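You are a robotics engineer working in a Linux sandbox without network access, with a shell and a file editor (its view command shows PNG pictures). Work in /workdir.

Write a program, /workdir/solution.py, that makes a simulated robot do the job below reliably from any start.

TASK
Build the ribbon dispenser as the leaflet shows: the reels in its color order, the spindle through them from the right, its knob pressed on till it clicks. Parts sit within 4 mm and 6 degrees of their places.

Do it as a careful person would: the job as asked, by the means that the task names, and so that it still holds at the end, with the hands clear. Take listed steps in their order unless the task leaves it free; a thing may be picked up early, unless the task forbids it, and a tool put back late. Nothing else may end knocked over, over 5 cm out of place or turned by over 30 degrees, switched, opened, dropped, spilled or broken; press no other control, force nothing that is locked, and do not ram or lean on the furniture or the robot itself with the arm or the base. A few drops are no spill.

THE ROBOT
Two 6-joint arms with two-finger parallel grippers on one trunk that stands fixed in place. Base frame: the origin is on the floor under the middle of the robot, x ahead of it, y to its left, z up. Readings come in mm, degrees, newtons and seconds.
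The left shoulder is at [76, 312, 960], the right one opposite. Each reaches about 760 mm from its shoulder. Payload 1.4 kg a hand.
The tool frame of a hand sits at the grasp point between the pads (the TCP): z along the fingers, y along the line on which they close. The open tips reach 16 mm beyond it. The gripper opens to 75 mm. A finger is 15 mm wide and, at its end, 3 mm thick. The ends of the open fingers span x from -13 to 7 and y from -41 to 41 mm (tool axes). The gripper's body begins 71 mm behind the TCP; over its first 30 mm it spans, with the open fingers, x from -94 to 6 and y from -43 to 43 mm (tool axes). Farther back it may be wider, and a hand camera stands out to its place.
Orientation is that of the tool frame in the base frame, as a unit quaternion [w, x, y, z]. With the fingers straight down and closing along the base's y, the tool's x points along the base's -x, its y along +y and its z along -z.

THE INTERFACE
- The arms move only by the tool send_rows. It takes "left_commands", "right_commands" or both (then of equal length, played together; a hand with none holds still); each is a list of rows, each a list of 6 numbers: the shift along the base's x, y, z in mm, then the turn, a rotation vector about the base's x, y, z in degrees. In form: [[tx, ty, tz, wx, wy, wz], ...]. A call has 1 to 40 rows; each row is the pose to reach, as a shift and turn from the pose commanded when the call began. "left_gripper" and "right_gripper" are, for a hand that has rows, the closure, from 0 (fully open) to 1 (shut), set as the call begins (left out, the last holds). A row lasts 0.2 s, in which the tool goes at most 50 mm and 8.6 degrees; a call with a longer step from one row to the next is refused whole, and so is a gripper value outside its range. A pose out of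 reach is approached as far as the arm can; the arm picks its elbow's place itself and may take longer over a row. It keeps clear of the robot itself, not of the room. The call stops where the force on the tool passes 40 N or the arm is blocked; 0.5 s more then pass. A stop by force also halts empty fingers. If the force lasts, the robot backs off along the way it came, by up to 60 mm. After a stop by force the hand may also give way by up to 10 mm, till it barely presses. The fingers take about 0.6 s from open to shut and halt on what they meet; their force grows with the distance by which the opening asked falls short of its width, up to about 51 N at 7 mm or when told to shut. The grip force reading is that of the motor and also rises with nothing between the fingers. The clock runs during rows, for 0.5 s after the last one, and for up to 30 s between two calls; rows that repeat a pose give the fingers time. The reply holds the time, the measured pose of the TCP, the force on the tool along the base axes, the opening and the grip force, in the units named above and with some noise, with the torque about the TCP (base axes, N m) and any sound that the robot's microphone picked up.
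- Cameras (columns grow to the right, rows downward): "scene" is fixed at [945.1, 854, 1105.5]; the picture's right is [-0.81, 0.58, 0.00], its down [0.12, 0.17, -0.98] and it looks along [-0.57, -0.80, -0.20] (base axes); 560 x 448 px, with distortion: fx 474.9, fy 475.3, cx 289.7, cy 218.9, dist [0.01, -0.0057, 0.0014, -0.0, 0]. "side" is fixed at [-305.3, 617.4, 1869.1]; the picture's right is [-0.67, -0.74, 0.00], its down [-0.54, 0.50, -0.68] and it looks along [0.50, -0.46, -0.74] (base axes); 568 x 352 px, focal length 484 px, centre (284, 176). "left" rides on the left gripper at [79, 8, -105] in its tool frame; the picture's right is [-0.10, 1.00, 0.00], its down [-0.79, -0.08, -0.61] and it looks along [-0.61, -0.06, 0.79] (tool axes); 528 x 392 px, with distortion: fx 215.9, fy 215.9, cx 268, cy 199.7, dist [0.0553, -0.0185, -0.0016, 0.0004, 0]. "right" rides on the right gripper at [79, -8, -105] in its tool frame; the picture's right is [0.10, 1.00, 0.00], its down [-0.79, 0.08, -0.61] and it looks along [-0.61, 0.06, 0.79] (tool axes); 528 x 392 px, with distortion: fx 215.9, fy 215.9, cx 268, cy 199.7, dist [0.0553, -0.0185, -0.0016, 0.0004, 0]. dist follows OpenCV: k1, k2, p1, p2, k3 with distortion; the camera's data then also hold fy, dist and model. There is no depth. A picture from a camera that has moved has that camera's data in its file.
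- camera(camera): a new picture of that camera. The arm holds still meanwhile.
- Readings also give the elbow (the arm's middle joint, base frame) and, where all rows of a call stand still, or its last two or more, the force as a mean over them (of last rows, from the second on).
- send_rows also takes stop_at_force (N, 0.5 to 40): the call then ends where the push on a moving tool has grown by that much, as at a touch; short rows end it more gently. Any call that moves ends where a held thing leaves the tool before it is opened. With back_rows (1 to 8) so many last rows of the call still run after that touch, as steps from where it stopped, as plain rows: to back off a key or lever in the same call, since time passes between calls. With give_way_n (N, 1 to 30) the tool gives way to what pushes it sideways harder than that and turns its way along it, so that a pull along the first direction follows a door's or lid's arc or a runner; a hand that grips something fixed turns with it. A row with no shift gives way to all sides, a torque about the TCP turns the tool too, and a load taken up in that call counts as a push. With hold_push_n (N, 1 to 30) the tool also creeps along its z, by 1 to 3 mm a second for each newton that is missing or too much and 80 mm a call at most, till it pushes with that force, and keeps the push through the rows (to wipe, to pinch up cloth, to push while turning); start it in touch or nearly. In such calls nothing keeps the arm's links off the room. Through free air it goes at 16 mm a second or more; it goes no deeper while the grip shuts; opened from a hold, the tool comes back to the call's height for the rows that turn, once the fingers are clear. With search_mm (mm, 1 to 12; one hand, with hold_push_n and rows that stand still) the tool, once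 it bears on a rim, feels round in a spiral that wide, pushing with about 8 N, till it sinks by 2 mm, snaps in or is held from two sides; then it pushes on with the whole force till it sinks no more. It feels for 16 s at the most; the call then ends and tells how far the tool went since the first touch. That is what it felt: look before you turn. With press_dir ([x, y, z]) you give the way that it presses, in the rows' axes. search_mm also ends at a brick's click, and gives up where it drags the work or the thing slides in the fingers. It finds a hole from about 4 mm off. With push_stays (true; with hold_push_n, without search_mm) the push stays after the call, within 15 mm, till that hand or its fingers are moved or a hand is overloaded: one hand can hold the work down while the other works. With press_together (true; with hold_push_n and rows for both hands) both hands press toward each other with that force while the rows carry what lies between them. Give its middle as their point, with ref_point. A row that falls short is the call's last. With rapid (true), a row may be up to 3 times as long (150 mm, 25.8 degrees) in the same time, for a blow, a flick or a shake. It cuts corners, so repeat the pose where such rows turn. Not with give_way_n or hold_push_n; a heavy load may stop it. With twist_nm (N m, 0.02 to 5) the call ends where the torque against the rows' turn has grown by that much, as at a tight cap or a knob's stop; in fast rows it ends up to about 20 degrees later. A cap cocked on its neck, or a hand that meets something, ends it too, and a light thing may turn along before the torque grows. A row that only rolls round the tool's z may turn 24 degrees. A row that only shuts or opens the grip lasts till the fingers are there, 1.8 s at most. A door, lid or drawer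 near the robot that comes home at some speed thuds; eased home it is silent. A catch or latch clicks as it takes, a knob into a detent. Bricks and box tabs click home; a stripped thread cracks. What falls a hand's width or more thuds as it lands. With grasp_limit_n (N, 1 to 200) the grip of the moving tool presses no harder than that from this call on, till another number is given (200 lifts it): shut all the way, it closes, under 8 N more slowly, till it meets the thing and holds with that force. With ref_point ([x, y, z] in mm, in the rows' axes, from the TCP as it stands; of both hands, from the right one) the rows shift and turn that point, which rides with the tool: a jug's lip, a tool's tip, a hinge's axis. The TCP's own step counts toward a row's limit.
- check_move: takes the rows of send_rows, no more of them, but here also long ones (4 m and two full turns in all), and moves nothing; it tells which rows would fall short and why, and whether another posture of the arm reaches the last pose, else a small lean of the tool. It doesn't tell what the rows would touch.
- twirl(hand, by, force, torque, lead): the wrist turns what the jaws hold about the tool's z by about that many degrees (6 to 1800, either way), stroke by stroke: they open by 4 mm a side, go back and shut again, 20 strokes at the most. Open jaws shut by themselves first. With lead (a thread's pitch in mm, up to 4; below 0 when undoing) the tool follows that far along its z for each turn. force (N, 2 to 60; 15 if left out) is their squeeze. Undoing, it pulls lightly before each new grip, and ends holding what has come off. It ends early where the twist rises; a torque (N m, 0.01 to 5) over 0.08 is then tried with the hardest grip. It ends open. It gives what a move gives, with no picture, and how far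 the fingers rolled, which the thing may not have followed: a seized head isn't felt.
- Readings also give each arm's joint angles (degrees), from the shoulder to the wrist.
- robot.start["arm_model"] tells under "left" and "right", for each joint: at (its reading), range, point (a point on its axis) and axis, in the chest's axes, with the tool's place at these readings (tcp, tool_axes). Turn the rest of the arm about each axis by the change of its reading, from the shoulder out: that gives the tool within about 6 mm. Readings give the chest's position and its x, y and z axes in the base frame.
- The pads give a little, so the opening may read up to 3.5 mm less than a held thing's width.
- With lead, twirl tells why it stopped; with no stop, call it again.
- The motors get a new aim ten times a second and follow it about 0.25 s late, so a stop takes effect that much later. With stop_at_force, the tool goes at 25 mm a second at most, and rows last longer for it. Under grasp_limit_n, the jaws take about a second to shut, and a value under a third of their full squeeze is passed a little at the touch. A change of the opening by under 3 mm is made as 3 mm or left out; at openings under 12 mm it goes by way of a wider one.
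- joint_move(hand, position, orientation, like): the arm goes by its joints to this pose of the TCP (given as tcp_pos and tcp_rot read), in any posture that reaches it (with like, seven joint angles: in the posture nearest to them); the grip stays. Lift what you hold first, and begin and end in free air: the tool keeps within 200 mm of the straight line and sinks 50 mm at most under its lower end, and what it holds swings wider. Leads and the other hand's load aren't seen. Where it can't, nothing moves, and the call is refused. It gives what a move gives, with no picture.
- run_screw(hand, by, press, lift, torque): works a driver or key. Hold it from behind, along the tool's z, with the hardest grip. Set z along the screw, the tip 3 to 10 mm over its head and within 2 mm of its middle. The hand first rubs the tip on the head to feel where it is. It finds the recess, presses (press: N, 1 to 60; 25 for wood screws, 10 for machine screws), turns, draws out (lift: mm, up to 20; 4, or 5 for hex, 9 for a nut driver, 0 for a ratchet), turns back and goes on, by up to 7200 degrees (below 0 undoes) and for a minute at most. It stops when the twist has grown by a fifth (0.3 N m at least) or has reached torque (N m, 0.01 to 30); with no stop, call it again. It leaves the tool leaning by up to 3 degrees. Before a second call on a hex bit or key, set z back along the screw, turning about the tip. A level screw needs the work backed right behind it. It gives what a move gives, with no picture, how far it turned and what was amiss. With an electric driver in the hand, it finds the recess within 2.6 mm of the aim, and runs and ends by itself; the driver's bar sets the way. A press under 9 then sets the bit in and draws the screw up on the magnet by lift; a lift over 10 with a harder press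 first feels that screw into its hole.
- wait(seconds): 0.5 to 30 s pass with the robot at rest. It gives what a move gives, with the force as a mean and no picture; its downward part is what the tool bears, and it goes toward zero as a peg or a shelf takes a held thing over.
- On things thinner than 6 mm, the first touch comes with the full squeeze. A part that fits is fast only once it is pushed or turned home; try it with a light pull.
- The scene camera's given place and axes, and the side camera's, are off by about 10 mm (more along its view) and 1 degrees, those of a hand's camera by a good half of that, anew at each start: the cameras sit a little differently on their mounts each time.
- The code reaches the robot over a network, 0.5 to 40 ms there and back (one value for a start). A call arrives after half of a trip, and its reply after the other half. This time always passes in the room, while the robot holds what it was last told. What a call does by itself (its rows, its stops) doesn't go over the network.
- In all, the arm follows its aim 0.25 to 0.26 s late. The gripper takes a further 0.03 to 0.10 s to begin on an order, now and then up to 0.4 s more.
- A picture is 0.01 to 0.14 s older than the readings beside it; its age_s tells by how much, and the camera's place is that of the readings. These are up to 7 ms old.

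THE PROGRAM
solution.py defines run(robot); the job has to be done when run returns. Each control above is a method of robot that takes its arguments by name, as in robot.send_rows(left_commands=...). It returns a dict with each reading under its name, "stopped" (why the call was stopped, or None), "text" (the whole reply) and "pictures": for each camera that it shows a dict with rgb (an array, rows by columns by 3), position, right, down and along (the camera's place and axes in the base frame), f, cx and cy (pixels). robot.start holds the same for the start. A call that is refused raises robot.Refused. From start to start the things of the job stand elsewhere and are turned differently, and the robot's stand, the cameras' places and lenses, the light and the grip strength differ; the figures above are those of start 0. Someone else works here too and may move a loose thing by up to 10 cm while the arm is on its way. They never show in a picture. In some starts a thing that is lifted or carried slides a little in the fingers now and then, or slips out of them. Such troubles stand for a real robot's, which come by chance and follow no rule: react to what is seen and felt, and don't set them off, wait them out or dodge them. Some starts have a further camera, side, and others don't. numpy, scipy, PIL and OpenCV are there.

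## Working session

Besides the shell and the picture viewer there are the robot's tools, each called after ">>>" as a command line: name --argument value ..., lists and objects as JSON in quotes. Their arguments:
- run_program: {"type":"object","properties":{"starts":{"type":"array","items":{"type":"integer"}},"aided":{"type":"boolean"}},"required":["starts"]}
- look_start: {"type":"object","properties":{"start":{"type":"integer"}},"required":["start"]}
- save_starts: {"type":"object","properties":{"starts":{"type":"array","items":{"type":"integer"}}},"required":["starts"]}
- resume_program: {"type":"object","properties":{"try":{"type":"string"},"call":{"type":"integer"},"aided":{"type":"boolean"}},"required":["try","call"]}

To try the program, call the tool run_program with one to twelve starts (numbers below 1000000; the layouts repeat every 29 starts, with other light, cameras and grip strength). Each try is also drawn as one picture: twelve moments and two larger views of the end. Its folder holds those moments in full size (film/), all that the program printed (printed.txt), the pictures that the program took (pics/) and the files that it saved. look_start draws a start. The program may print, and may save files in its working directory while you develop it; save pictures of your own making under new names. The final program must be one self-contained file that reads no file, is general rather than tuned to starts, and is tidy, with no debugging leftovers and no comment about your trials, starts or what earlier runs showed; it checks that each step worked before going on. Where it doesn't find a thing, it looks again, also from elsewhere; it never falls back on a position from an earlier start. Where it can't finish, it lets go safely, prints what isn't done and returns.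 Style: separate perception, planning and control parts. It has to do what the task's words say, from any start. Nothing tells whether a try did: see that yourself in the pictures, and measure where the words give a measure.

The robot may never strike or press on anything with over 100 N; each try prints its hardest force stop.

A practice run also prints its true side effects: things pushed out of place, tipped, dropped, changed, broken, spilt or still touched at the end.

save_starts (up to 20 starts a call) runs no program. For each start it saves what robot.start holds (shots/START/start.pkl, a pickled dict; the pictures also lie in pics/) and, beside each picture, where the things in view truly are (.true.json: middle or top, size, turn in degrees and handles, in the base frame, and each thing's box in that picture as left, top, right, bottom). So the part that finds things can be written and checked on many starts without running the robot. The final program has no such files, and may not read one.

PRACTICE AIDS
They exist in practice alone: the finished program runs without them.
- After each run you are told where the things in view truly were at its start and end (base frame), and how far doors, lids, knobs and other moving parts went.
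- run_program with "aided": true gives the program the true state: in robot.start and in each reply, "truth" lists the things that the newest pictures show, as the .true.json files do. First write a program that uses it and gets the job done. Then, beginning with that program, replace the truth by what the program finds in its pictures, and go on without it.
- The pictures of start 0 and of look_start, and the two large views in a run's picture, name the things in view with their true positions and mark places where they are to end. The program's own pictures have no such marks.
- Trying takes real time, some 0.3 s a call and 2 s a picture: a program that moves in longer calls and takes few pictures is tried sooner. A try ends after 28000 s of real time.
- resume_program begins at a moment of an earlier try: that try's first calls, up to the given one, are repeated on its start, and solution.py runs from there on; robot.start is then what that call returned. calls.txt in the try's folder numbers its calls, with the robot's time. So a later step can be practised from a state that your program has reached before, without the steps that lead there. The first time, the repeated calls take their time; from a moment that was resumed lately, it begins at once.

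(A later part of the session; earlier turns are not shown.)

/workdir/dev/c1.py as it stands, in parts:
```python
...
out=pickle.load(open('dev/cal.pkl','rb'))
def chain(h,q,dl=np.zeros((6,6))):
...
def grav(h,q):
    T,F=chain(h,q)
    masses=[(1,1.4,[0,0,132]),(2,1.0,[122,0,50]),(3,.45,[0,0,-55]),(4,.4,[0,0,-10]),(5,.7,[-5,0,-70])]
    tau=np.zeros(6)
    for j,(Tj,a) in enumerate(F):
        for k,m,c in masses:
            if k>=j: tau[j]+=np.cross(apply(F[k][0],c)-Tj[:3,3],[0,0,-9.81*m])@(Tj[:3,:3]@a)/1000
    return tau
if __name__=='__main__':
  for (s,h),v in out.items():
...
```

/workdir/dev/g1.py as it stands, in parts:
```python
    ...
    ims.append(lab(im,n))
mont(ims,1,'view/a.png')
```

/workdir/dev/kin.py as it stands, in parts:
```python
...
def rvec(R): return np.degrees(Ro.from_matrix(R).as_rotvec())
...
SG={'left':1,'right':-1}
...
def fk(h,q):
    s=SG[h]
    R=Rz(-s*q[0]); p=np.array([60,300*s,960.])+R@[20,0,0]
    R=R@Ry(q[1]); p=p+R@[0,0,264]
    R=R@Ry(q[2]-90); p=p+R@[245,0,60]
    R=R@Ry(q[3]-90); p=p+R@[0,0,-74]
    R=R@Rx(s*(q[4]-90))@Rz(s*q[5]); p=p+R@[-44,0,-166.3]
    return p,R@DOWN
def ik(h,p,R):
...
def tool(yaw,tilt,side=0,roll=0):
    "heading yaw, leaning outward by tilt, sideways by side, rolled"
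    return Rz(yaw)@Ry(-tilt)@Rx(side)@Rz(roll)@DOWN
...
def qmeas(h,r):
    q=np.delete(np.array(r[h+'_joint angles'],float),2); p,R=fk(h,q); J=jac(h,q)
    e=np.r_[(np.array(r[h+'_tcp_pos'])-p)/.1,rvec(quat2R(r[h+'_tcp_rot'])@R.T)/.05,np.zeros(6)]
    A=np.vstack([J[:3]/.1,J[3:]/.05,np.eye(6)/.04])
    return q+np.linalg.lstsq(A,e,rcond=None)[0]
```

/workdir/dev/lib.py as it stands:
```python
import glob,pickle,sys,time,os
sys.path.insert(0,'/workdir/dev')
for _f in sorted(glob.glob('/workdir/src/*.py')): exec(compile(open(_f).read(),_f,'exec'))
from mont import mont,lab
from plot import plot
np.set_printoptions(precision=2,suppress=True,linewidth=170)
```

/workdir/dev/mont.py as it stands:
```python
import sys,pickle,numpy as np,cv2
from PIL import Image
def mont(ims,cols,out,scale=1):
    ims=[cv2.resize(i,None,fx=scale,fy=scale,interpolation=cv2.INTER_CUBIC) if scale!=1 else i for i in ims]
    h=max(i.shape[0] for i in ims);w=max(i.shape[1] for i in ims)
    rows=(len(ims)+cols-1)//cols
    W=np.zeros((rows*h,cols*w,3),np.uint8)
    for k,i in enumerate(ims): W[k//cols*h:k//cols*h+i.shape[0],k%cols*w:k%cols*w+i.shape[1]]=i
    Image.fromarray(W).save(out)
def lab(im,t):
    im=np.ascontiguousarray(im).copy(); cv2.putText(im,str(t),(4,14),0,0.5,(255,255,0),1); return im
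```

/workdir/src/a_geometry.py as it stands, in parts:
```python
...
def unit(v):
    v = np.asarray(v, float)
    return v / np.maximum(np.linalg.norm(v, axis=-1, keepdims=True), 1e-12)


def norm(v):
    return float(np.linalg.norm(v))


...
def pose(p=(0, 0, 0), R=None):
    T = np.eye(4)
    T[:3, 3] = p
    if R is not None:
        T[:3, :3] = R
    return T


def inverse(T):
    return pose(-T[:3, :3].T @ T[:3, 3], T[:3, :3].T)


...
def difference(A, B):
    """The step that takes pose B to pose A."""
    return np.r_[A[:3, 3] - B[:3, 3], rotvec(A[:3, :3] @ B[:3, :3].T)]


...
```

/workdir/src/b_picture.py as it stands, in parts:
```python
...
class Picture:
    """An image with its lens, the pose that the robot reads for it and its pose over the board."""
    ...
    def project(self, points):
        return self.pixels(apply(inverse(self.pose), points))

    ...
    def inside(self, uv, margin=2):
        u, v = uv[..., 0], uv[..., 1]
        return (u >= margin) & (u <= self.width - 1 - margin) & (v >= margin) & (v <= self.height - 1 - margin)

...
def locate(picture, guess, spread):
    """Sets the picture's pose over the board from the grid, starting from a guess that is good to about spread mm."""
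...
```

```bash
cd /workdir; cat > dev/c4.py <<'E'
from c1 import *
def mount(h):
    s=kin.SG[h]; u,_,v=np.linalg.svd(np.array([[-0.0977*s,0.9952,0],[-0.7868,-0.0772*s,-0.6124],[-0.6095,-0.0598*s,0.7905]]).T)
    return pose([79.4,7.6*s,-105],u@v)
def twist(F,Tc,axis,rotation=True):
    a=F[:3,:3]@axis
    return np.r_[np.radians(np.cross(a,Tc[:3,3]-F[:3,3])),a] if rotation else np.r_[a,0,0,0]
for (s,h),v in out.items():
  v=[x for i,x in enumerate(v) if (s,h,i)!=(7,'right',2)]
  print(s,h)
  for use in(['grav','back'],['grav','back','r'],['grav','back','r','t'],['grav','back','r','side'],['grav','back','r','gs']):
    names=None;A=[];Y=[]
    for q,qc,_,P,B in v:
        T,F=chain(h,q); Tc=T@mount(h); G=grav(h,q); e=np.clip((qc-q)/np.array([.3,1.2,1,1,.8,.8]),-1,1)
        cols=[]
        for k in range(3):
            cols+=[('Bt',3 if k<2 else 1,twist(B,Tc,np.eye(3)[k],False)),('Br',.5 if k==2 else .01,twist(B,Tc,np.eye(3)[k])),('Mt',5,twist(Tc,Tc,np.eye(3)[k],False)),('Mr',.7,twist(Tc,Tc,np.eye(3)[k]))]
        for j,(Fj,a) in enumerate(F):
            tw=twist(Fj,Tc,a)
            cols+=[('off',3,tw),('grav',.5,tw*G[j]),('back',.2,tw*e[j])]
            if 'gs' in use: cols+=[('gs',.2,tw*np.tanh(G[j]/.15)),('gb',.2,tw*e[j]*np.exp(-(G[j]/.3)**2))]
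            if 'r' in use: cols+=[('r%d'%j,1,twist(Fj,Tc,np.eye(3)[k])) for k in range(3) if a[k]==0]
            if 't' in use: cols+=[('t%d'%j,2,twist(Fj,Tc,np.eye(3)[k],False)) for k in range(3)]
        if 'side' in use: cols+=[('side',.3,twist(F[0][0],Tc,EY)*G[1]),('side',.3,twist(F[0][0],Tc,EZ,False)*G[1])]
        A.append(np.array([c[2] for c in cols]).T); Y.append(difference(B@P,Tc))
    A=np.array(A);Y=np.array(Y); sig=np.array([c[1] for c in cols]); w=1/np.array([.3,.3,.3,.07,.07,.07])
    AA=np.vstack([(A*w[:,None]).reshape(-1,len(sig)),np.diag(1/sig)]); p=np.linalg.lstsq(AA,np.r_[(Y*w).ravel(),0*sig],rcond=None)[0]
    print('  ',use,(Y-A@p).std(0))
    if len(use)==3:
        N=[c[0] for c in cols]; print('     ',*[f'{n} {p[[i for i in range(len(N)) if N[i]==n]]}' for n in dict.fromkeys(N)])
E
python3 dev/c4.py
```

```text
2 left
   ['grav', 'back'] [0.81 0.69 0.77 0.27 0.12 0.08]
   ['grav', 'back', 'r'] [0.78 0.65 0.78 0.26 0.12 0.06]
      Bt [18.86 -7.28 -7.94] Br [ 0.02 -0.04 -1.03] Mt [-3.26 -0.26 -3.59] Mr [-0.13 -0.05  0.11] off [-0.56 -3.1  -0.54  7.15 -0.1   0.3 ] grav [-0.    0.08 -0.09  0.8  -0.66 -0.05] back [-0.19 -0.17  0.02 -0.   -0.18 -0.09] r0 [0.28 2.43] r1 [-0.28  0.37] r2 [0.04 0.03] r3 [ 0.2  -0.12] r4 [-0.13  0.03] r5 [-0.07  0.07]
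   ['grav', 'back', 'r', 't'] [0.68 0.47 0.74 0.26 0.12 0.06]
   ['grav', 'back', 'r', 'side'] [0.78 0.59 0.8  0.26 0.12 0.06]
   ['grav', 'back', 'r', 'gs'] [0.75 0.67 0.77 0.25 0.1  0.07]
2 right
   ['grav', 'back'] [0.35 0.27 0.36 0.12 0.09 0.07]
   ['grav', 'back', 'r'] [0.32 0.28 0.36 0.11 0.08 0.06]
      Bt [-5.71 -2.71 -0.27] Br [-0.   -0.02 -0.25] Mt [-6.3  -1.43 -8.94] Mr [-0.45 -0.13  0.39] off [ 0.24 -0.71 -0.23 -1.92  0.71  2.02] grav [-0.    0.04  0.11  0.37  0.3  -0.04] back [-0.16 -0.06 -0.04 -0.07 -0.12 -0.1 ] r0 [-0.11  0.01] r1 [ 0.03 -0.07] r2 [-0.03 -0.05] r3 [0.59 0.19] r4 [-0.07 -0.22] r5 [ 0.03 -0.09]
   ['grav', 'back', 'r', 't'] [0.28 0.28 0.35 0.11 0.08 0.06]
   ['grav', 'back', 'r', 'side'] [0.31 0.28 0.35 0.11 0.08 0.06]
   ['grav', 'back', 'r', 'gs'] [0.28 0.29 0.33 0.11 0.06 0.06]
7 left
   ['grav', 'back'] [0.34 0.34 0.42 0.14 0.1  0.1 ]
   ['grav', 'back', 'r'] [0.32 0.36 0.44 0.13 0.09 0.06]
      Bt [-2.77  1.98 -0.9 ] Br [ 0.02 -0.02  0.06] Mt [ 2.79 -2.06 10.27] Mr [ 0.15  0.18 -0.15] off [ 0.18 -0.95 -0.52 -1.3   1.78  2.15] grav [ 0.    0.06  0.13  0.32 -0.01  0.07] back [-0.18 -0.1  -0.04 -0.04 -0.1  -0.09] r0 [-0.05  0.21] r1 [-0.02  0.16] r2 [0.22 0.1 ] r3 [-1.78 -0.17] r4 [0.   0.24] r5 [ 0.17 -0.73]
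   ['grav', 'back', 'r', 't'] [0.27 0.36 0.4  0.13 0.08 0.06]
   ['grav', 'back', 'r', 'side'] [0.32 0.36 0.44 0.13 0.09 0.06]
   ['grav', 'back', 'r', 'gs'] [0.3  0.37 0.44 0.12 0.07 0.06]
7 right
   ['grav', 'back'] [0.37 0.52 0.76 0.29 0.1  0.09]
   ['grav', 'back', 'r'] [0.36 0.48 0.74 0.28 0.1  0.08]
      Bt [-4.98 -1.51  0.35] Br [-0.02 -0.05 -0.33] Mt [-2.39 -2.83 -0.99] Mr [-0.08 -0.05  0.2 ] off [-0.22 -0.49  0.72 -2.06  1.9   1.58] grav [-0.    0.05 -0.01  0.45 -0.41 -0.13] back [-0.21 -0.07 -0.05 -0.05 -0.09 -0.06] r0 [ 0.13 -0.18] r1 [-0.03 -0.26] r2 [-0.25  0.05] r3 [1.86 0.21] r4 [-0.1  -0.18] r5 [ 0.07 -0.11]
   ['grav', 'back', 'r', 't'] [0.32 0.49 0.69 0.28 0.1  0.08]
   ['grav', 'back', 'r', 'side'] [0.37 0.48 0.73 0.28 0.1  0.08]
   ['grav', 'back', 'r', 'gs'] [0.29 0.49 0.72 0.28 0.09 0.08]
```

```bash
cd /workdir; cat > dev/m1.py <<'E'
from lib import *
out=[]
b,log,pics=pickle.load(open(f'runs/005_start2/log.pkl','rb'))
B=pose([b[0],b[1],749])
for h,qc,r,p in pics:
    P=Picture(p); P.h=h
    if locate(P,inverse(B)@P.read_pose,20): out.append((2,h,p,P.pose))
L=pickle.load(open('runs/004_start4/log.pkl','rb'))
for n,c,r in L:
    P=Picture(r['pictures'][c]); okk=locate(P,inverse(pose([415,-40,749]))@P.read_pose,20)
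    print(n,okk,P.grid_fit[:2],difference(P.pose,inverse(pose([415,-40,749]))@P.read_pose))
    if okk: out.append((4,n,r['pictures'][c],P.pose))
pickle.dump(out,open('dev/views.pkl','wb'))
E
python3 dev/m1.py
cat > dev/m2.py <<'E'
from lib import *
V=[]
for s,n,p,T in pickle.load(open('dev/views.pkl','rb')):
    P=Picture(p);P.pose=T;P.s=s;P.n=n;V.append(P)
def slab(origin,u,v,ur,vr,S=5,sel=lambda P:True,nmax=7,gain=1.5,title=''):
    a=np.arange(ur[0],ur[1],1/S);b=np.arange(vr[1],vr[0],-1/S)
    X=np.array(origin,float)+a[None,:,None]*np.array(u,float)+b[:,None,None]*np.array(v,float)
    n=np.cross(u,v); c=X[len(b)//2,len(a)//2]; C=[]
    for P in V:
        d=P.pose[:3,3]-c; uv=P.project(X[::20,::20])
        good=P.inside(uv)&(uv[...,1]<215)
        if sel(P) and good.mean()>.85 and unit(d)@n>.2: C.append((unit(d)@n/norm(d),P))
    C=[P for _,P in sorted(C,key=lambda c:-c[0])[:nmax]]
    ims=[cv2.remap(P.rgb,*np.moveaxis(P.project(X).astype(np.float32),-1,0),cv2.INTER_CUBIC).astype(float) for P in C]
    im=np.clip(np.mean(ims,0)*gain,0,255).astype(np.uint8)
    for t in range(int(np.ceil(ur[0]/10))*10,ur[1],10):
        x=int((t-ur[0])*S); cv2.line(im,(x,0),(x,8),(255,255,0)); cv2.putText(im,str(t),(x-8,20),0,.35,(255,255,0))
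    for t in range(int(np.ceil(vr[0]/10))*10,vr[1],10):
        y=int((vr[1]-t)*S); cv2.line(im,(0,y),(8,y),(255,255,0)); cv2.putText(im,str(t),(10,y+3),0,.35,(255,255,0))
    cv2.putText(im,title+' n=%d'%len(C),(40,35),0,.45,(255,0,255))
    return im
if __name__=='__main__':
    s2=lambda P:True
    ims=[slab([40,0,z],[0,-1,0],[1,0,0],(-115,115),(-48,48),4,s2,title='z%d'%z) for z in(14,16,18,20,42,44)]
    mont(ims,2,'view/a.png')
E
python3 dev/m2.py
```

```text
l0 True (3799, 0.9703703703703703) [ 5.52  0.86  1.02  1.34  1.86 -1.88]
post1 True (2935, 0.9479974160206718) [ 5.18  5.25  1.18  2.69  2.52 -1.73]
post2 True (3138, 0.9196951934349356) [ 4.09 -1.67  1.36  1.62  1.41 -1.55]
post3 True (3299, 0.8954940282301845) [ 6.68 -1.19  1.41  1.05  1.74 -1.73]
post4 True (1337, 0.907055630936228) [ 1.36 -4.66  1.13 -0.16  0.46 -0.84]
base0 True (3602, 0.9429319371727749) [ 7.48  1.91  0.61  2.97  1.15 -2.19]
base2 True (3444, 0.8391812865497076) [ 4.64 -0.98  0.88  2.08  1.04 -1.89]
base3 True (4087, 0.9406214039125431) [ 9.18  7.93 -0.88  3.65  1.66 -1.86]
spin True (4105, 0.8573517126148705) [11.36  2.05 -0.22  2.74  1.14 -1.79]
spin2 True (5608, 0.9167892757887853) [11.83  5.92 -0.73  2.89  1.31 -2.02]
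open True (2668, 0.9491284240483814) [ 7.51 -2.58  1.95 -0.27  2.08 -2.06]
half True (2478, 0.8916876574307305) [ 6.6  -2.65  2.44 -0.22  2.03 -1.99]
shut True (2608, 0.9570642201834862) [ 7.46 -2.45  2.46 -0.25  2.13 -2.02]
rail True (2304, 0.935064935064935) [ 3.84 -6.51 -0.14  0.7  -1.91  2.29]
rail2 True (2448, 0.936495791889824) [ 3.98 -7.34 -2.49  1.04 -1.99  2.1 ]
knob True (5110, 0.8407370845672919) [ 3.81 -4.62 -4.39  1.96 -1.72  1.72]
head True (4935, 0.8831424481030781) [ 4.66 -3.14 -3.18  2.18 -1.01  1.9 ]
head2 True (3592, 0.8795298726738492) [ 4.21  3.79 -3.57  1.47 -1.16  1.87]
reel True (4576, 0.8864781092599767) [ 5.15 -2.44 -2.25  1.51 -1.45  2.47]
base5 True (4938, 0.9610743479953289) [ 5.96  1.08 -5.86  1.89 -0.98  1.71]
base6 True (3141, 0.8725) [ 3.81  7.02 -2.42  1.41 -1.77  2.13]
base7 True (4584, 0.9536093197420429) [ 6.19 -3.78 -4.64  2.06 -1.04  1.85]
scene True (1822, 0.9489583333333333) [ 3.5   8.97 -0.27  0.32 -0.54 -0.09]
side False (1589, 0.978448275862069) [0. 0. 0. 0. 0. 0.]
```

View /workdir/view/a.png

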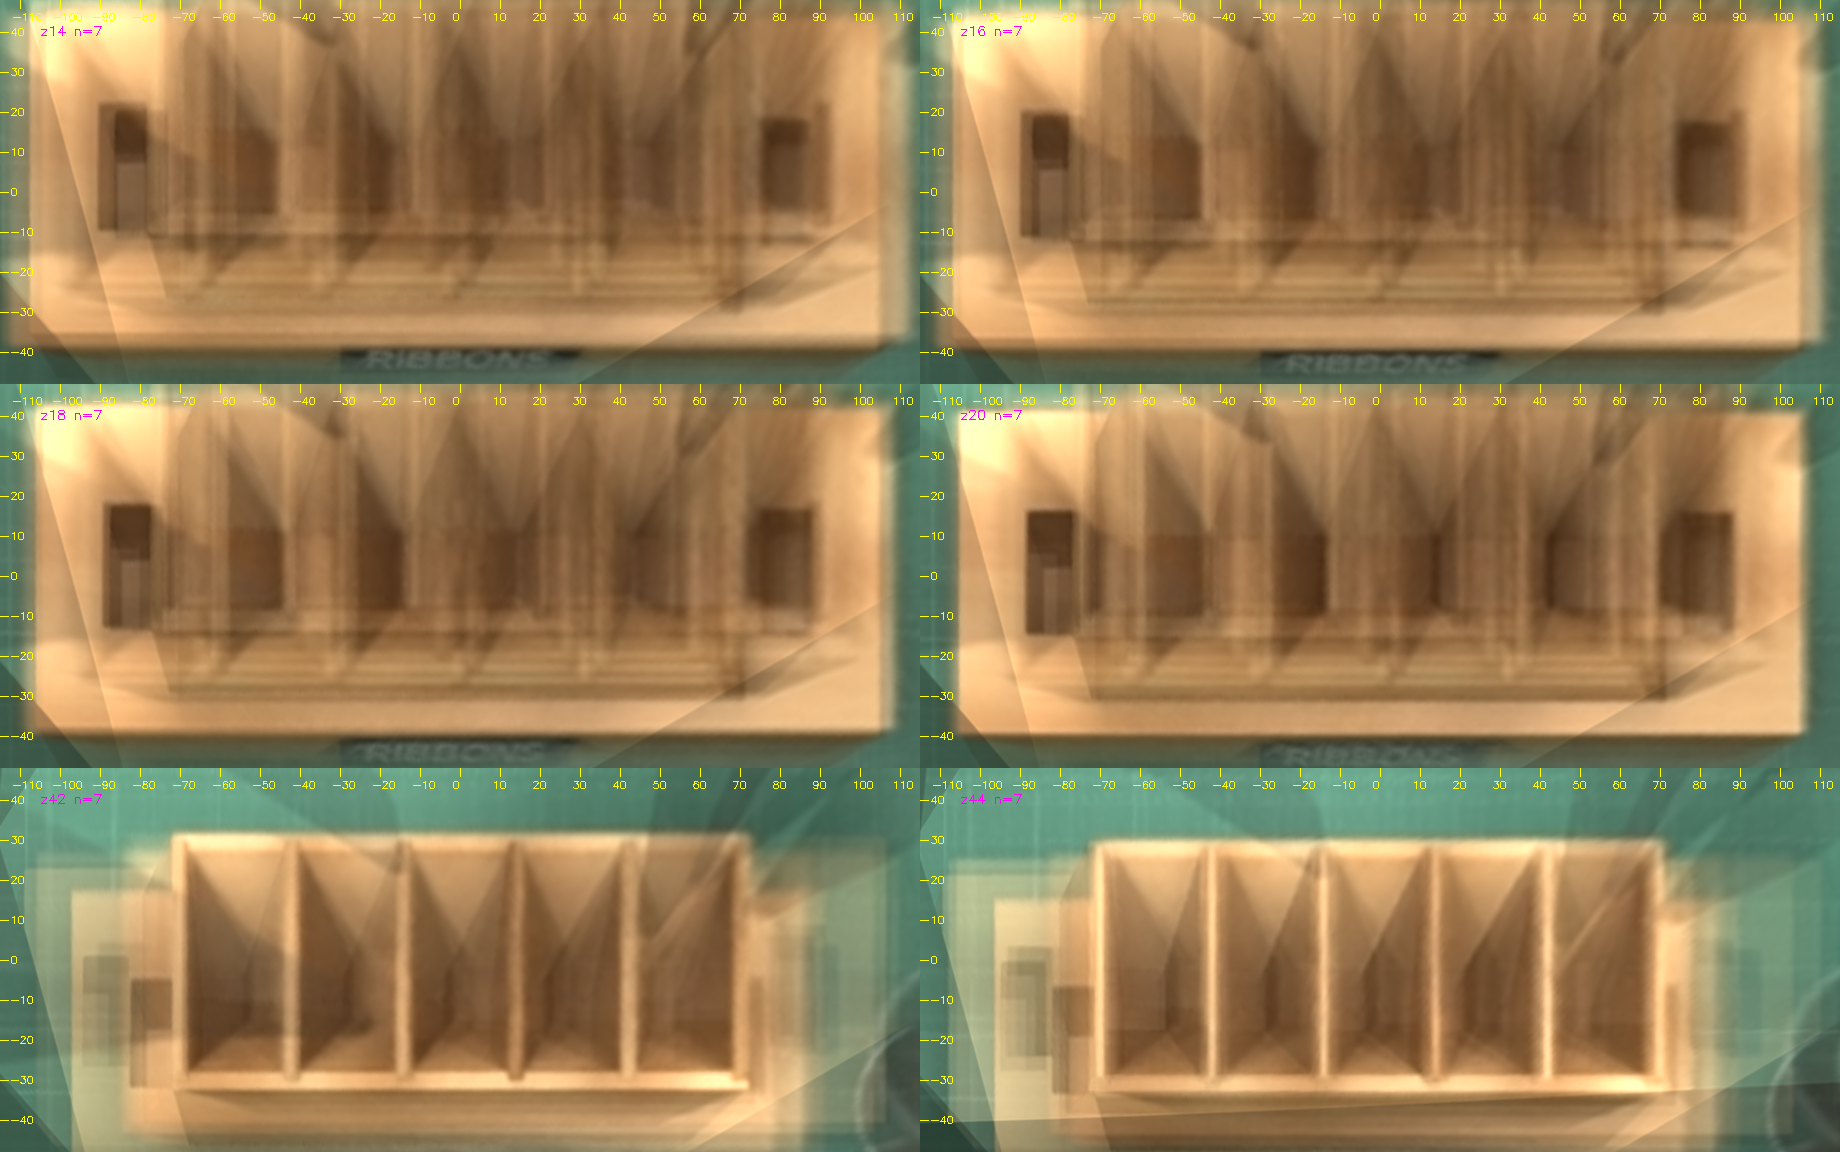

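```bash
cd /workdir; cat > dev/m3.py <<'E'
from m2 import *
def one(n): return lambda P:P.s==4 and P.n==n
import m2
def slab1(n,*a,**k):
    P=[P for P in V if P.s==4 and P.n==n][0]; origin,u,v,ur,vr=a; S=k.get('S',5)
    a=np.arange(ur[0],ur[1],1/S);b=np.arange(vr[1],vr[0],-1/S)
    X=np.array(origin,float)+a[None,:,None]*np.array(u,float)+b[:,None,None]*np.array(v,float)
    im=cv2.remap(P.rgb,*np.moveaxis(P.project(X).astype(np.float32),-1,0),cv2.INTER_CUBIC).astype(float)
    im=(255*np.clip(im*k.get('gain',1.6)/255,0,1)**.7).astype(np.uint8)
    for t in range(int(np.ceil(ur[0]/10))*10,ur[1],10):
        x=int((t-ur[0])*S); cv2.line(im,(x,0),(x,8),(255,255,0)); cv2.putText(im,str(t),(x-8,20),0,.35,(255,255,0))
    for t in range(int(np.ceil(vr[0]/10))*10,vr[1],10):
        y=int((vr[1]-t)*S); cv2.line(im,(0,y),(8,y),(255,255,0)); cv2.putText(im,str(t),(10,y+3),0,.35,(255,255,0))
    cv2.putText(im,n,(40,35),0,.45,(255,0,255))
    return im
if __name__=='__main__':
  ims=[slab1('post4',[90,286,0],[-1,0,0],[0,0,1],(-40,40),(-5,110)),slab1('post2',[90,206,0],[-1,0,0],[0,0,1],(-40,40),(-5,110)),slab1('base3',[90,194,0],[1,0,0],[0,0,1],(-40,40),(-5,110)),slab1('post4',[90,280,0],[-1,0,0],[0,0,1],(-40,40),(-5,110)),
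  slab1('post1',[64,200,0],[0,-1,0],[0,0,1],(-40,40),(-5,110)),slab1('base2',[40,105,0],[-1,0,0],[0,0,1],(-45,45),(-5,110)),slab1('base2',[40,43.5,0],[-1,0,0],[0,0,1],(-45,45),(-5,110)),slab1('base6',[40,-71.5,0],[1,0,0],[0,0,1],(-45,45),(-5,110))]
  mont(ims,4,'view/a.png')
  mont([slab1('spin2',[-106,0,16],[0,-1,0],[1,0,0],(-115,120),(-25,25),S=7,gain=1.2),slab1('head',[-106,0,16],[0,-1,0],[1,0,0],(-115,120),(-25,25),S=7,gain=1.3),slab1('spin',[-106,0,16],[0,-1,0],[1,0,0],(-115,120),(-25,25),S=7,gain=1.3)],1,'view/b.png')
E
python3 dev/m3.py
```

```text
(no output)
```

View /workdir/view/a.png

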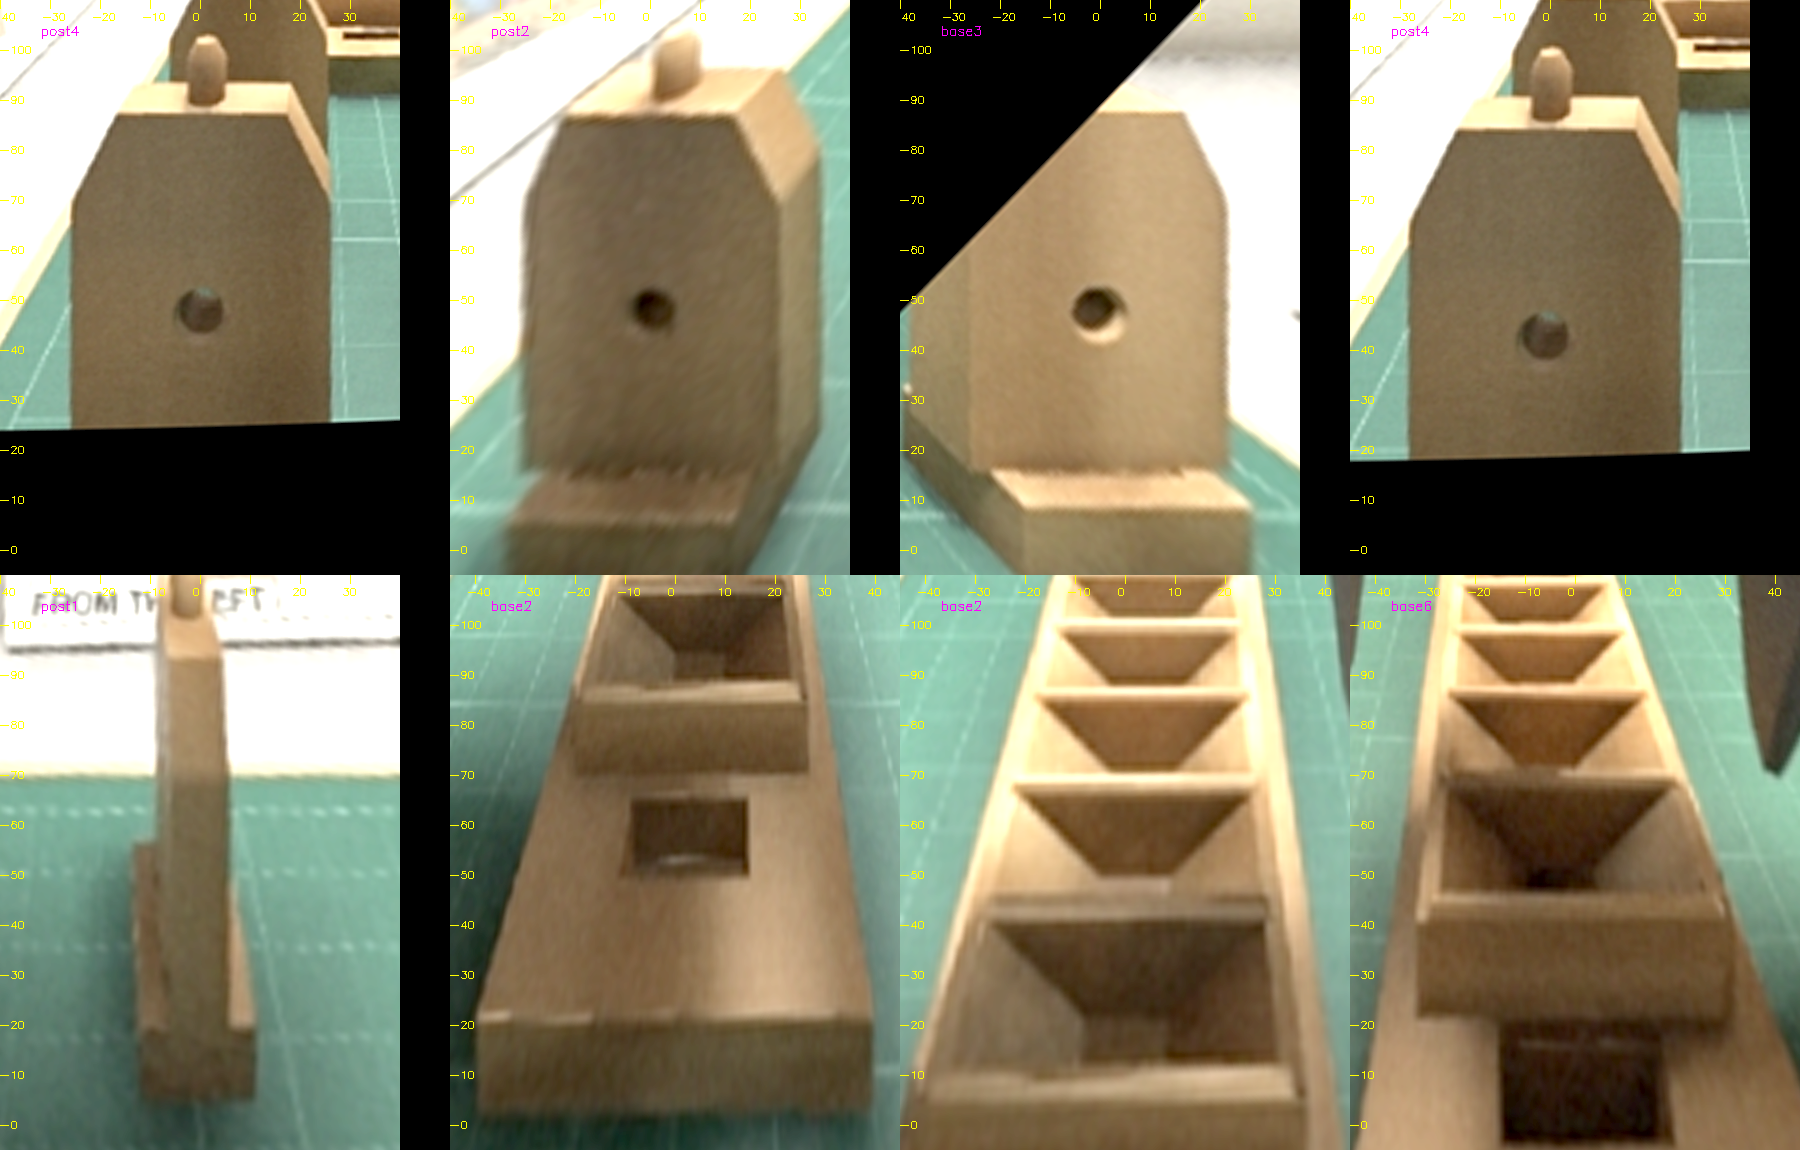

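View /workdir/view/b.png

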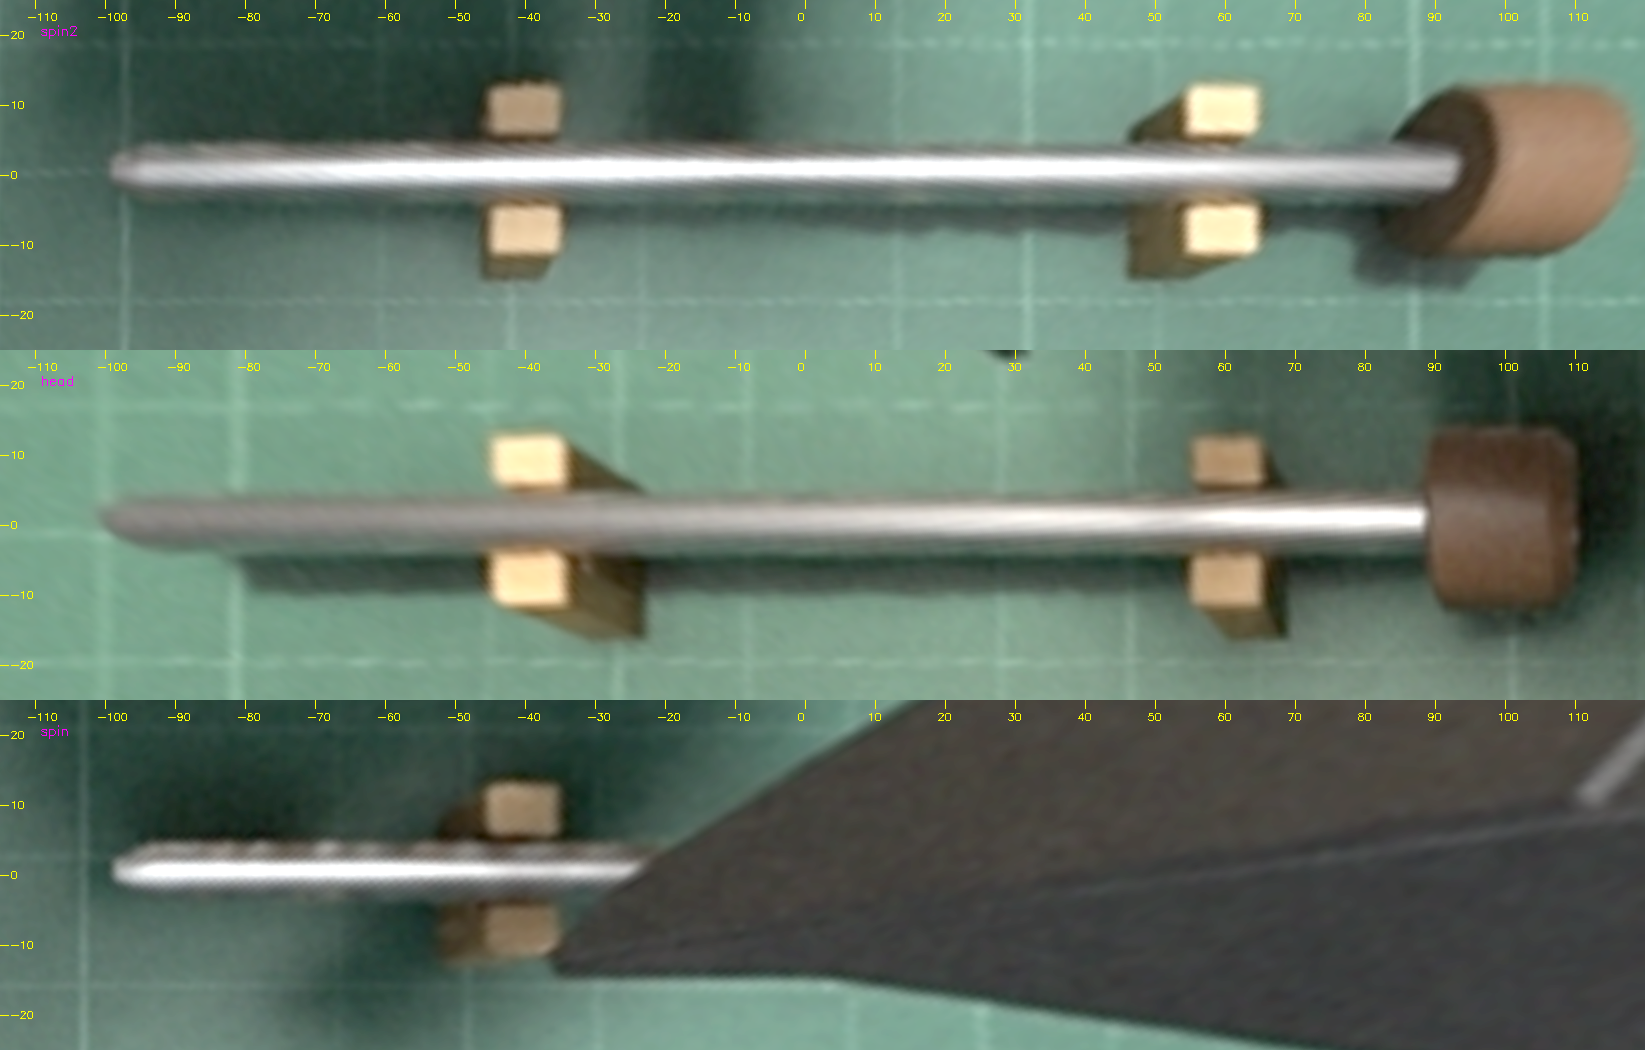

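```bash
cd /workdir; cat > dev/f1.py <<'E'
from c1 import *
for h in kin.SG:
  X=[];
  for s in (2,7):
    b,log,pics=pickle.load(open(f'runs/005_start{s}/log.pkl','rb'))
    prev=None
    for t,hh,qc,r in log:
        if hh!=h: continue
        q=kin.qmeas(h,r)
        if t=='rand': X.append((q,qc-q,q-prev,grav(h,q)))
        prev=q
  X=np.array(X)
  for j in range(6):
    k=abs(X[:,2,j])>4; s=np.sign(X[k,2,j]); g=X[k,3,j]; A=np.c_[s,s*abs(g),g,s*0+1]
    p=np.linalg.lstsq(A,X[k,1,j],rcond=None)[0]; print(h,j,p.round(3).tolist(),(X[k,1,j]-A@p).std().round(3),g.min().round(2),g.max().round(2))
E
python3 dev/f1.py
cat > solution.py <<'E'
import sys
sys.path.insert(0,'/workdir/dev')
from c1 import *
from kin import fk,ik,tool,qmeas,SG,rvec,ok
def run(robot):
    st=robot.start
    qc={h:qmeas(h,st) for h in SG}; Q={h:qc[h].copy() for h in SG}
    log=[];pics=[]
    def play(h,QQ,tag='',**kw):
        p0,R0=fk(h,qc[h]); rows=[]
        for q in QQ:
            p,R=fk(h,q); rows.append([float(x) for x in np.r_[p-p0,rvec(R@R0.T)]])
        r=robot.send_rows(**{h+'_commands':rows},**kw); qc[h]=np.array(QQ[-1])
        if r['stopped']: print(r['text'])
        q=qmeas(h,r); log.append((tag,h,np.array(QQ),Q[h],q)); Q[h]=q; return r
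    def path(h,a,q):
        n=1
        while True:
            QQ=[a+(q-a)*i/n for i in range(n+1)]; F=[fk(h,x) for x in QQ]
            if all(np.linalg.norm(a[0]-b[0])<35 and np.linalg.norm(rvec(a[1]@b[1].T))<7 for a,b in zip(F,F[1:])): break
            n+=1
        return QQ[1:]
    def goq(h,q,tag='',hold=1,**kw): return play(h,path(h,qc[h],q)+[q]*hold,tag,**kw)
    goq('right',ik('right',np.array([300,-420,980]),tool(0,10))[0])
    goq('left',ik('left',np.array([300,420,980]),tool(0,10))[0])
    rng=np.random.default_rng(0)
    h='left'
    q0=ik(h,np.array([520,120,900]),tool(-10,50))[0]; goq(h,q0,'pre')
    band=np.array([.4,1.75,1.35,1.2,1.05,1.0]); g=np.array([0,.1,.3,.1,0,0])
    for k in range(40):
        d=rng.choice([-1,1],6); a=rng.uniform(0,1,6)*[.5,1.2,1.2,1.5,1.5,1.5]
        c=Q[h]-g; play(h,[c,c+d*(band+a),c],'pulse1')
    goq(h,q0,'pre')
    for k in range(40):
        d=rng.choice([-1,1],6); a=rng.uniform(-.2,.8,6)
        c=Q[h]-g; play(h,[c,c+d*(band+a),c+d*(band+a),c+d*a],'pulse2')
    goq(h,q0,'pre')
    for k in range(40):
        d=rng.choice([-1,1],6); a=rng.uniform(-.2,2,6)
        c=Q[h]-g; play(h,[c+d*band*.8]+[c+d*(band+a*i/4) for i in(1,2,3,4,4)],'ramp')
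    for amp,n in((1.6,10),(1.6,20),(2.2,20),(1.3,16)):
      for k in range(12):
        c=q0+rng.uniform(-1,1,6)
        play(h,[c]+[c+(-1)**i*band*(amp+(.7-amp)*i/(n-1)) for i in range(n)]+[c],'dither%g_%d'%(amp,n))
    # gripper views
    goq('left',ik('left',np.array([330,300,980]),tool(0,10))[0])
    def both(name):
        for h in SG: pics.append((name,h,Q[h],robot.camera(camera=h)['pictures'][h]))
    for roll,grip in((0,0.),(0,.7),(90,0.),(90,.7),(-90,.7),(45,.7)):
        goq('right',ik('right',np.array([400,-100,860]),tool(0,0,0,roll))[0],right_gripper=grip,hold=4)
        goq('left',ik('left',np.array([400,20,880]),tool(-90,50))[0],hold=3)
        both('%d_%g'%(roll,grip))
        goq('left',ik('left',np.array([380,80,900]),tool(-70,40))[0])
    pickle.dump((log,pics),open('log.pkl','wb'))
E
```

```text
left 0 [0.176, 0.0, 0.0, 0.011] 0.204 0.0 0.0
left 1 [0.822, 0.083, 0.008, -0.203] 0.241 5.27 12.77
left 2 [0.097, 0.179, -0.051, -0.084] 0.408 4.74 5.92
left 3 [0.998, 0.268, -0.27, 0.22] 0.282 -0.17 1.0
left 4 [0.983, 0.527, 0.097, 0.025] 0.149 -0.33 0.32
left 5 [0.923, 3.92, -0.308, 0.04] 0.171 -0.02 0.02
right 0 [0.174, 0.0, 0.0, 0.008] 0.181 0.0 0.0
right 1 [0.283, 0.145, -0.026, 0.017] 0.183 5.99 12.55
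right 2 [0.233, 0.163, -0.055, 0.085] 0.301 4.73 5.88
right 3 [0.981, 0.296, 0.141, -0.109] 0.228 -0.22 0.96
right 4 [0.912, -0.327, -0.842, 0.026] 0.118 -0.32 0.34
right 5 [1.026, -10.585, -3.28, 0.012] 0.198 -0.02 0.03
```

>>> run_program --starts '[2]'

```text
start 2: the program crashed; ended at 0 s after 0 calls; force stops 0; side effects: none; picture: runs/006_start2/film.png
truly, at the start (base frame, mm): dispenser base middle [555.0, 10.0, 771.0], turned -90.0 degrees; end post middle [605.0, 210.0, 799.0], turned -90.0 degrees; end post middle [605.0, 290.0, 799.0], turned -90.0 degrees; ribbon reel middle [499.0, -164.0, 760.0], turned 103.0 degrees; ribbon reel middle [425.0, 310.0, 760.0], turned 127.0 degrees; ribbon reel middle [518.0, -268.0, 760.0], turned -125.0 degrees; ribbon reel middle [468.0, 180.0, 760.0], turned 177.0 degrees; ribbon reel middle [510.0, 260.0, 760.0], turned -122.0 degrees; reel spindle middle [409.0, 5.0, 765.0], turned -180.0 degrees; top rail middle [712.0, -310.0, 753.0], turned -15.0 degrees; spindle knob middle [429.0, -200.0, 759.0], turned 107.0 degrees; ribbon dispenser board middle [515.0, 10.0, 752.0], turned -90.0 degrees
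truly, at the end (base frame, mm): dispenser base middle [555.0, 10.0, 771.0], turned -90.0 degrees; end post middle [605.0, 210.0, 799.0], turned -90.0 degrees; end post middle [605.0, 290.0, 799.0], turned -90.0 degrees; ribbon reel middle [499.0, -164.0, 760.0], turned 103.0 degrees; ribbon reel middle [425.0, 310.0, 760.0], turned 127.0 degrees; ribbon reel middle [518.0, -268.0, 760.0], turned -125.0 degrees; ribbon reel middle [468.0, 180.0, 760.0], turned 177.0 degrees; ribbon reel middle [510.0, 260.0, 760.0], turned -122.0 degrees; reel spindle middle [409.0, 5.0, 765.0], turned -180.0 degrees; top rail middle [712.0, -310.0, 753.0], turned -15.0 degrees; spindle knob middle [429.0, -200.0, 759.0], turned 107.0 degrees; ribbon dispenser board middle [515.0, 10.0, 752.0], turned -90.0 degrees
Traceback (most recent call last):
  File "solution.py", line 3, in <module>
    from c1 import *
  File "/workdir/dev/c1.py", line 3, in <module>
    out=pickle.load(open('dev/cal.pkl','rb'))
                    ~~~~^^^^^^^^^^^^^^^^^^^^
FileNotFoundError: [Errno 2] No such file or directory: 'dev/cal.pkl'
```

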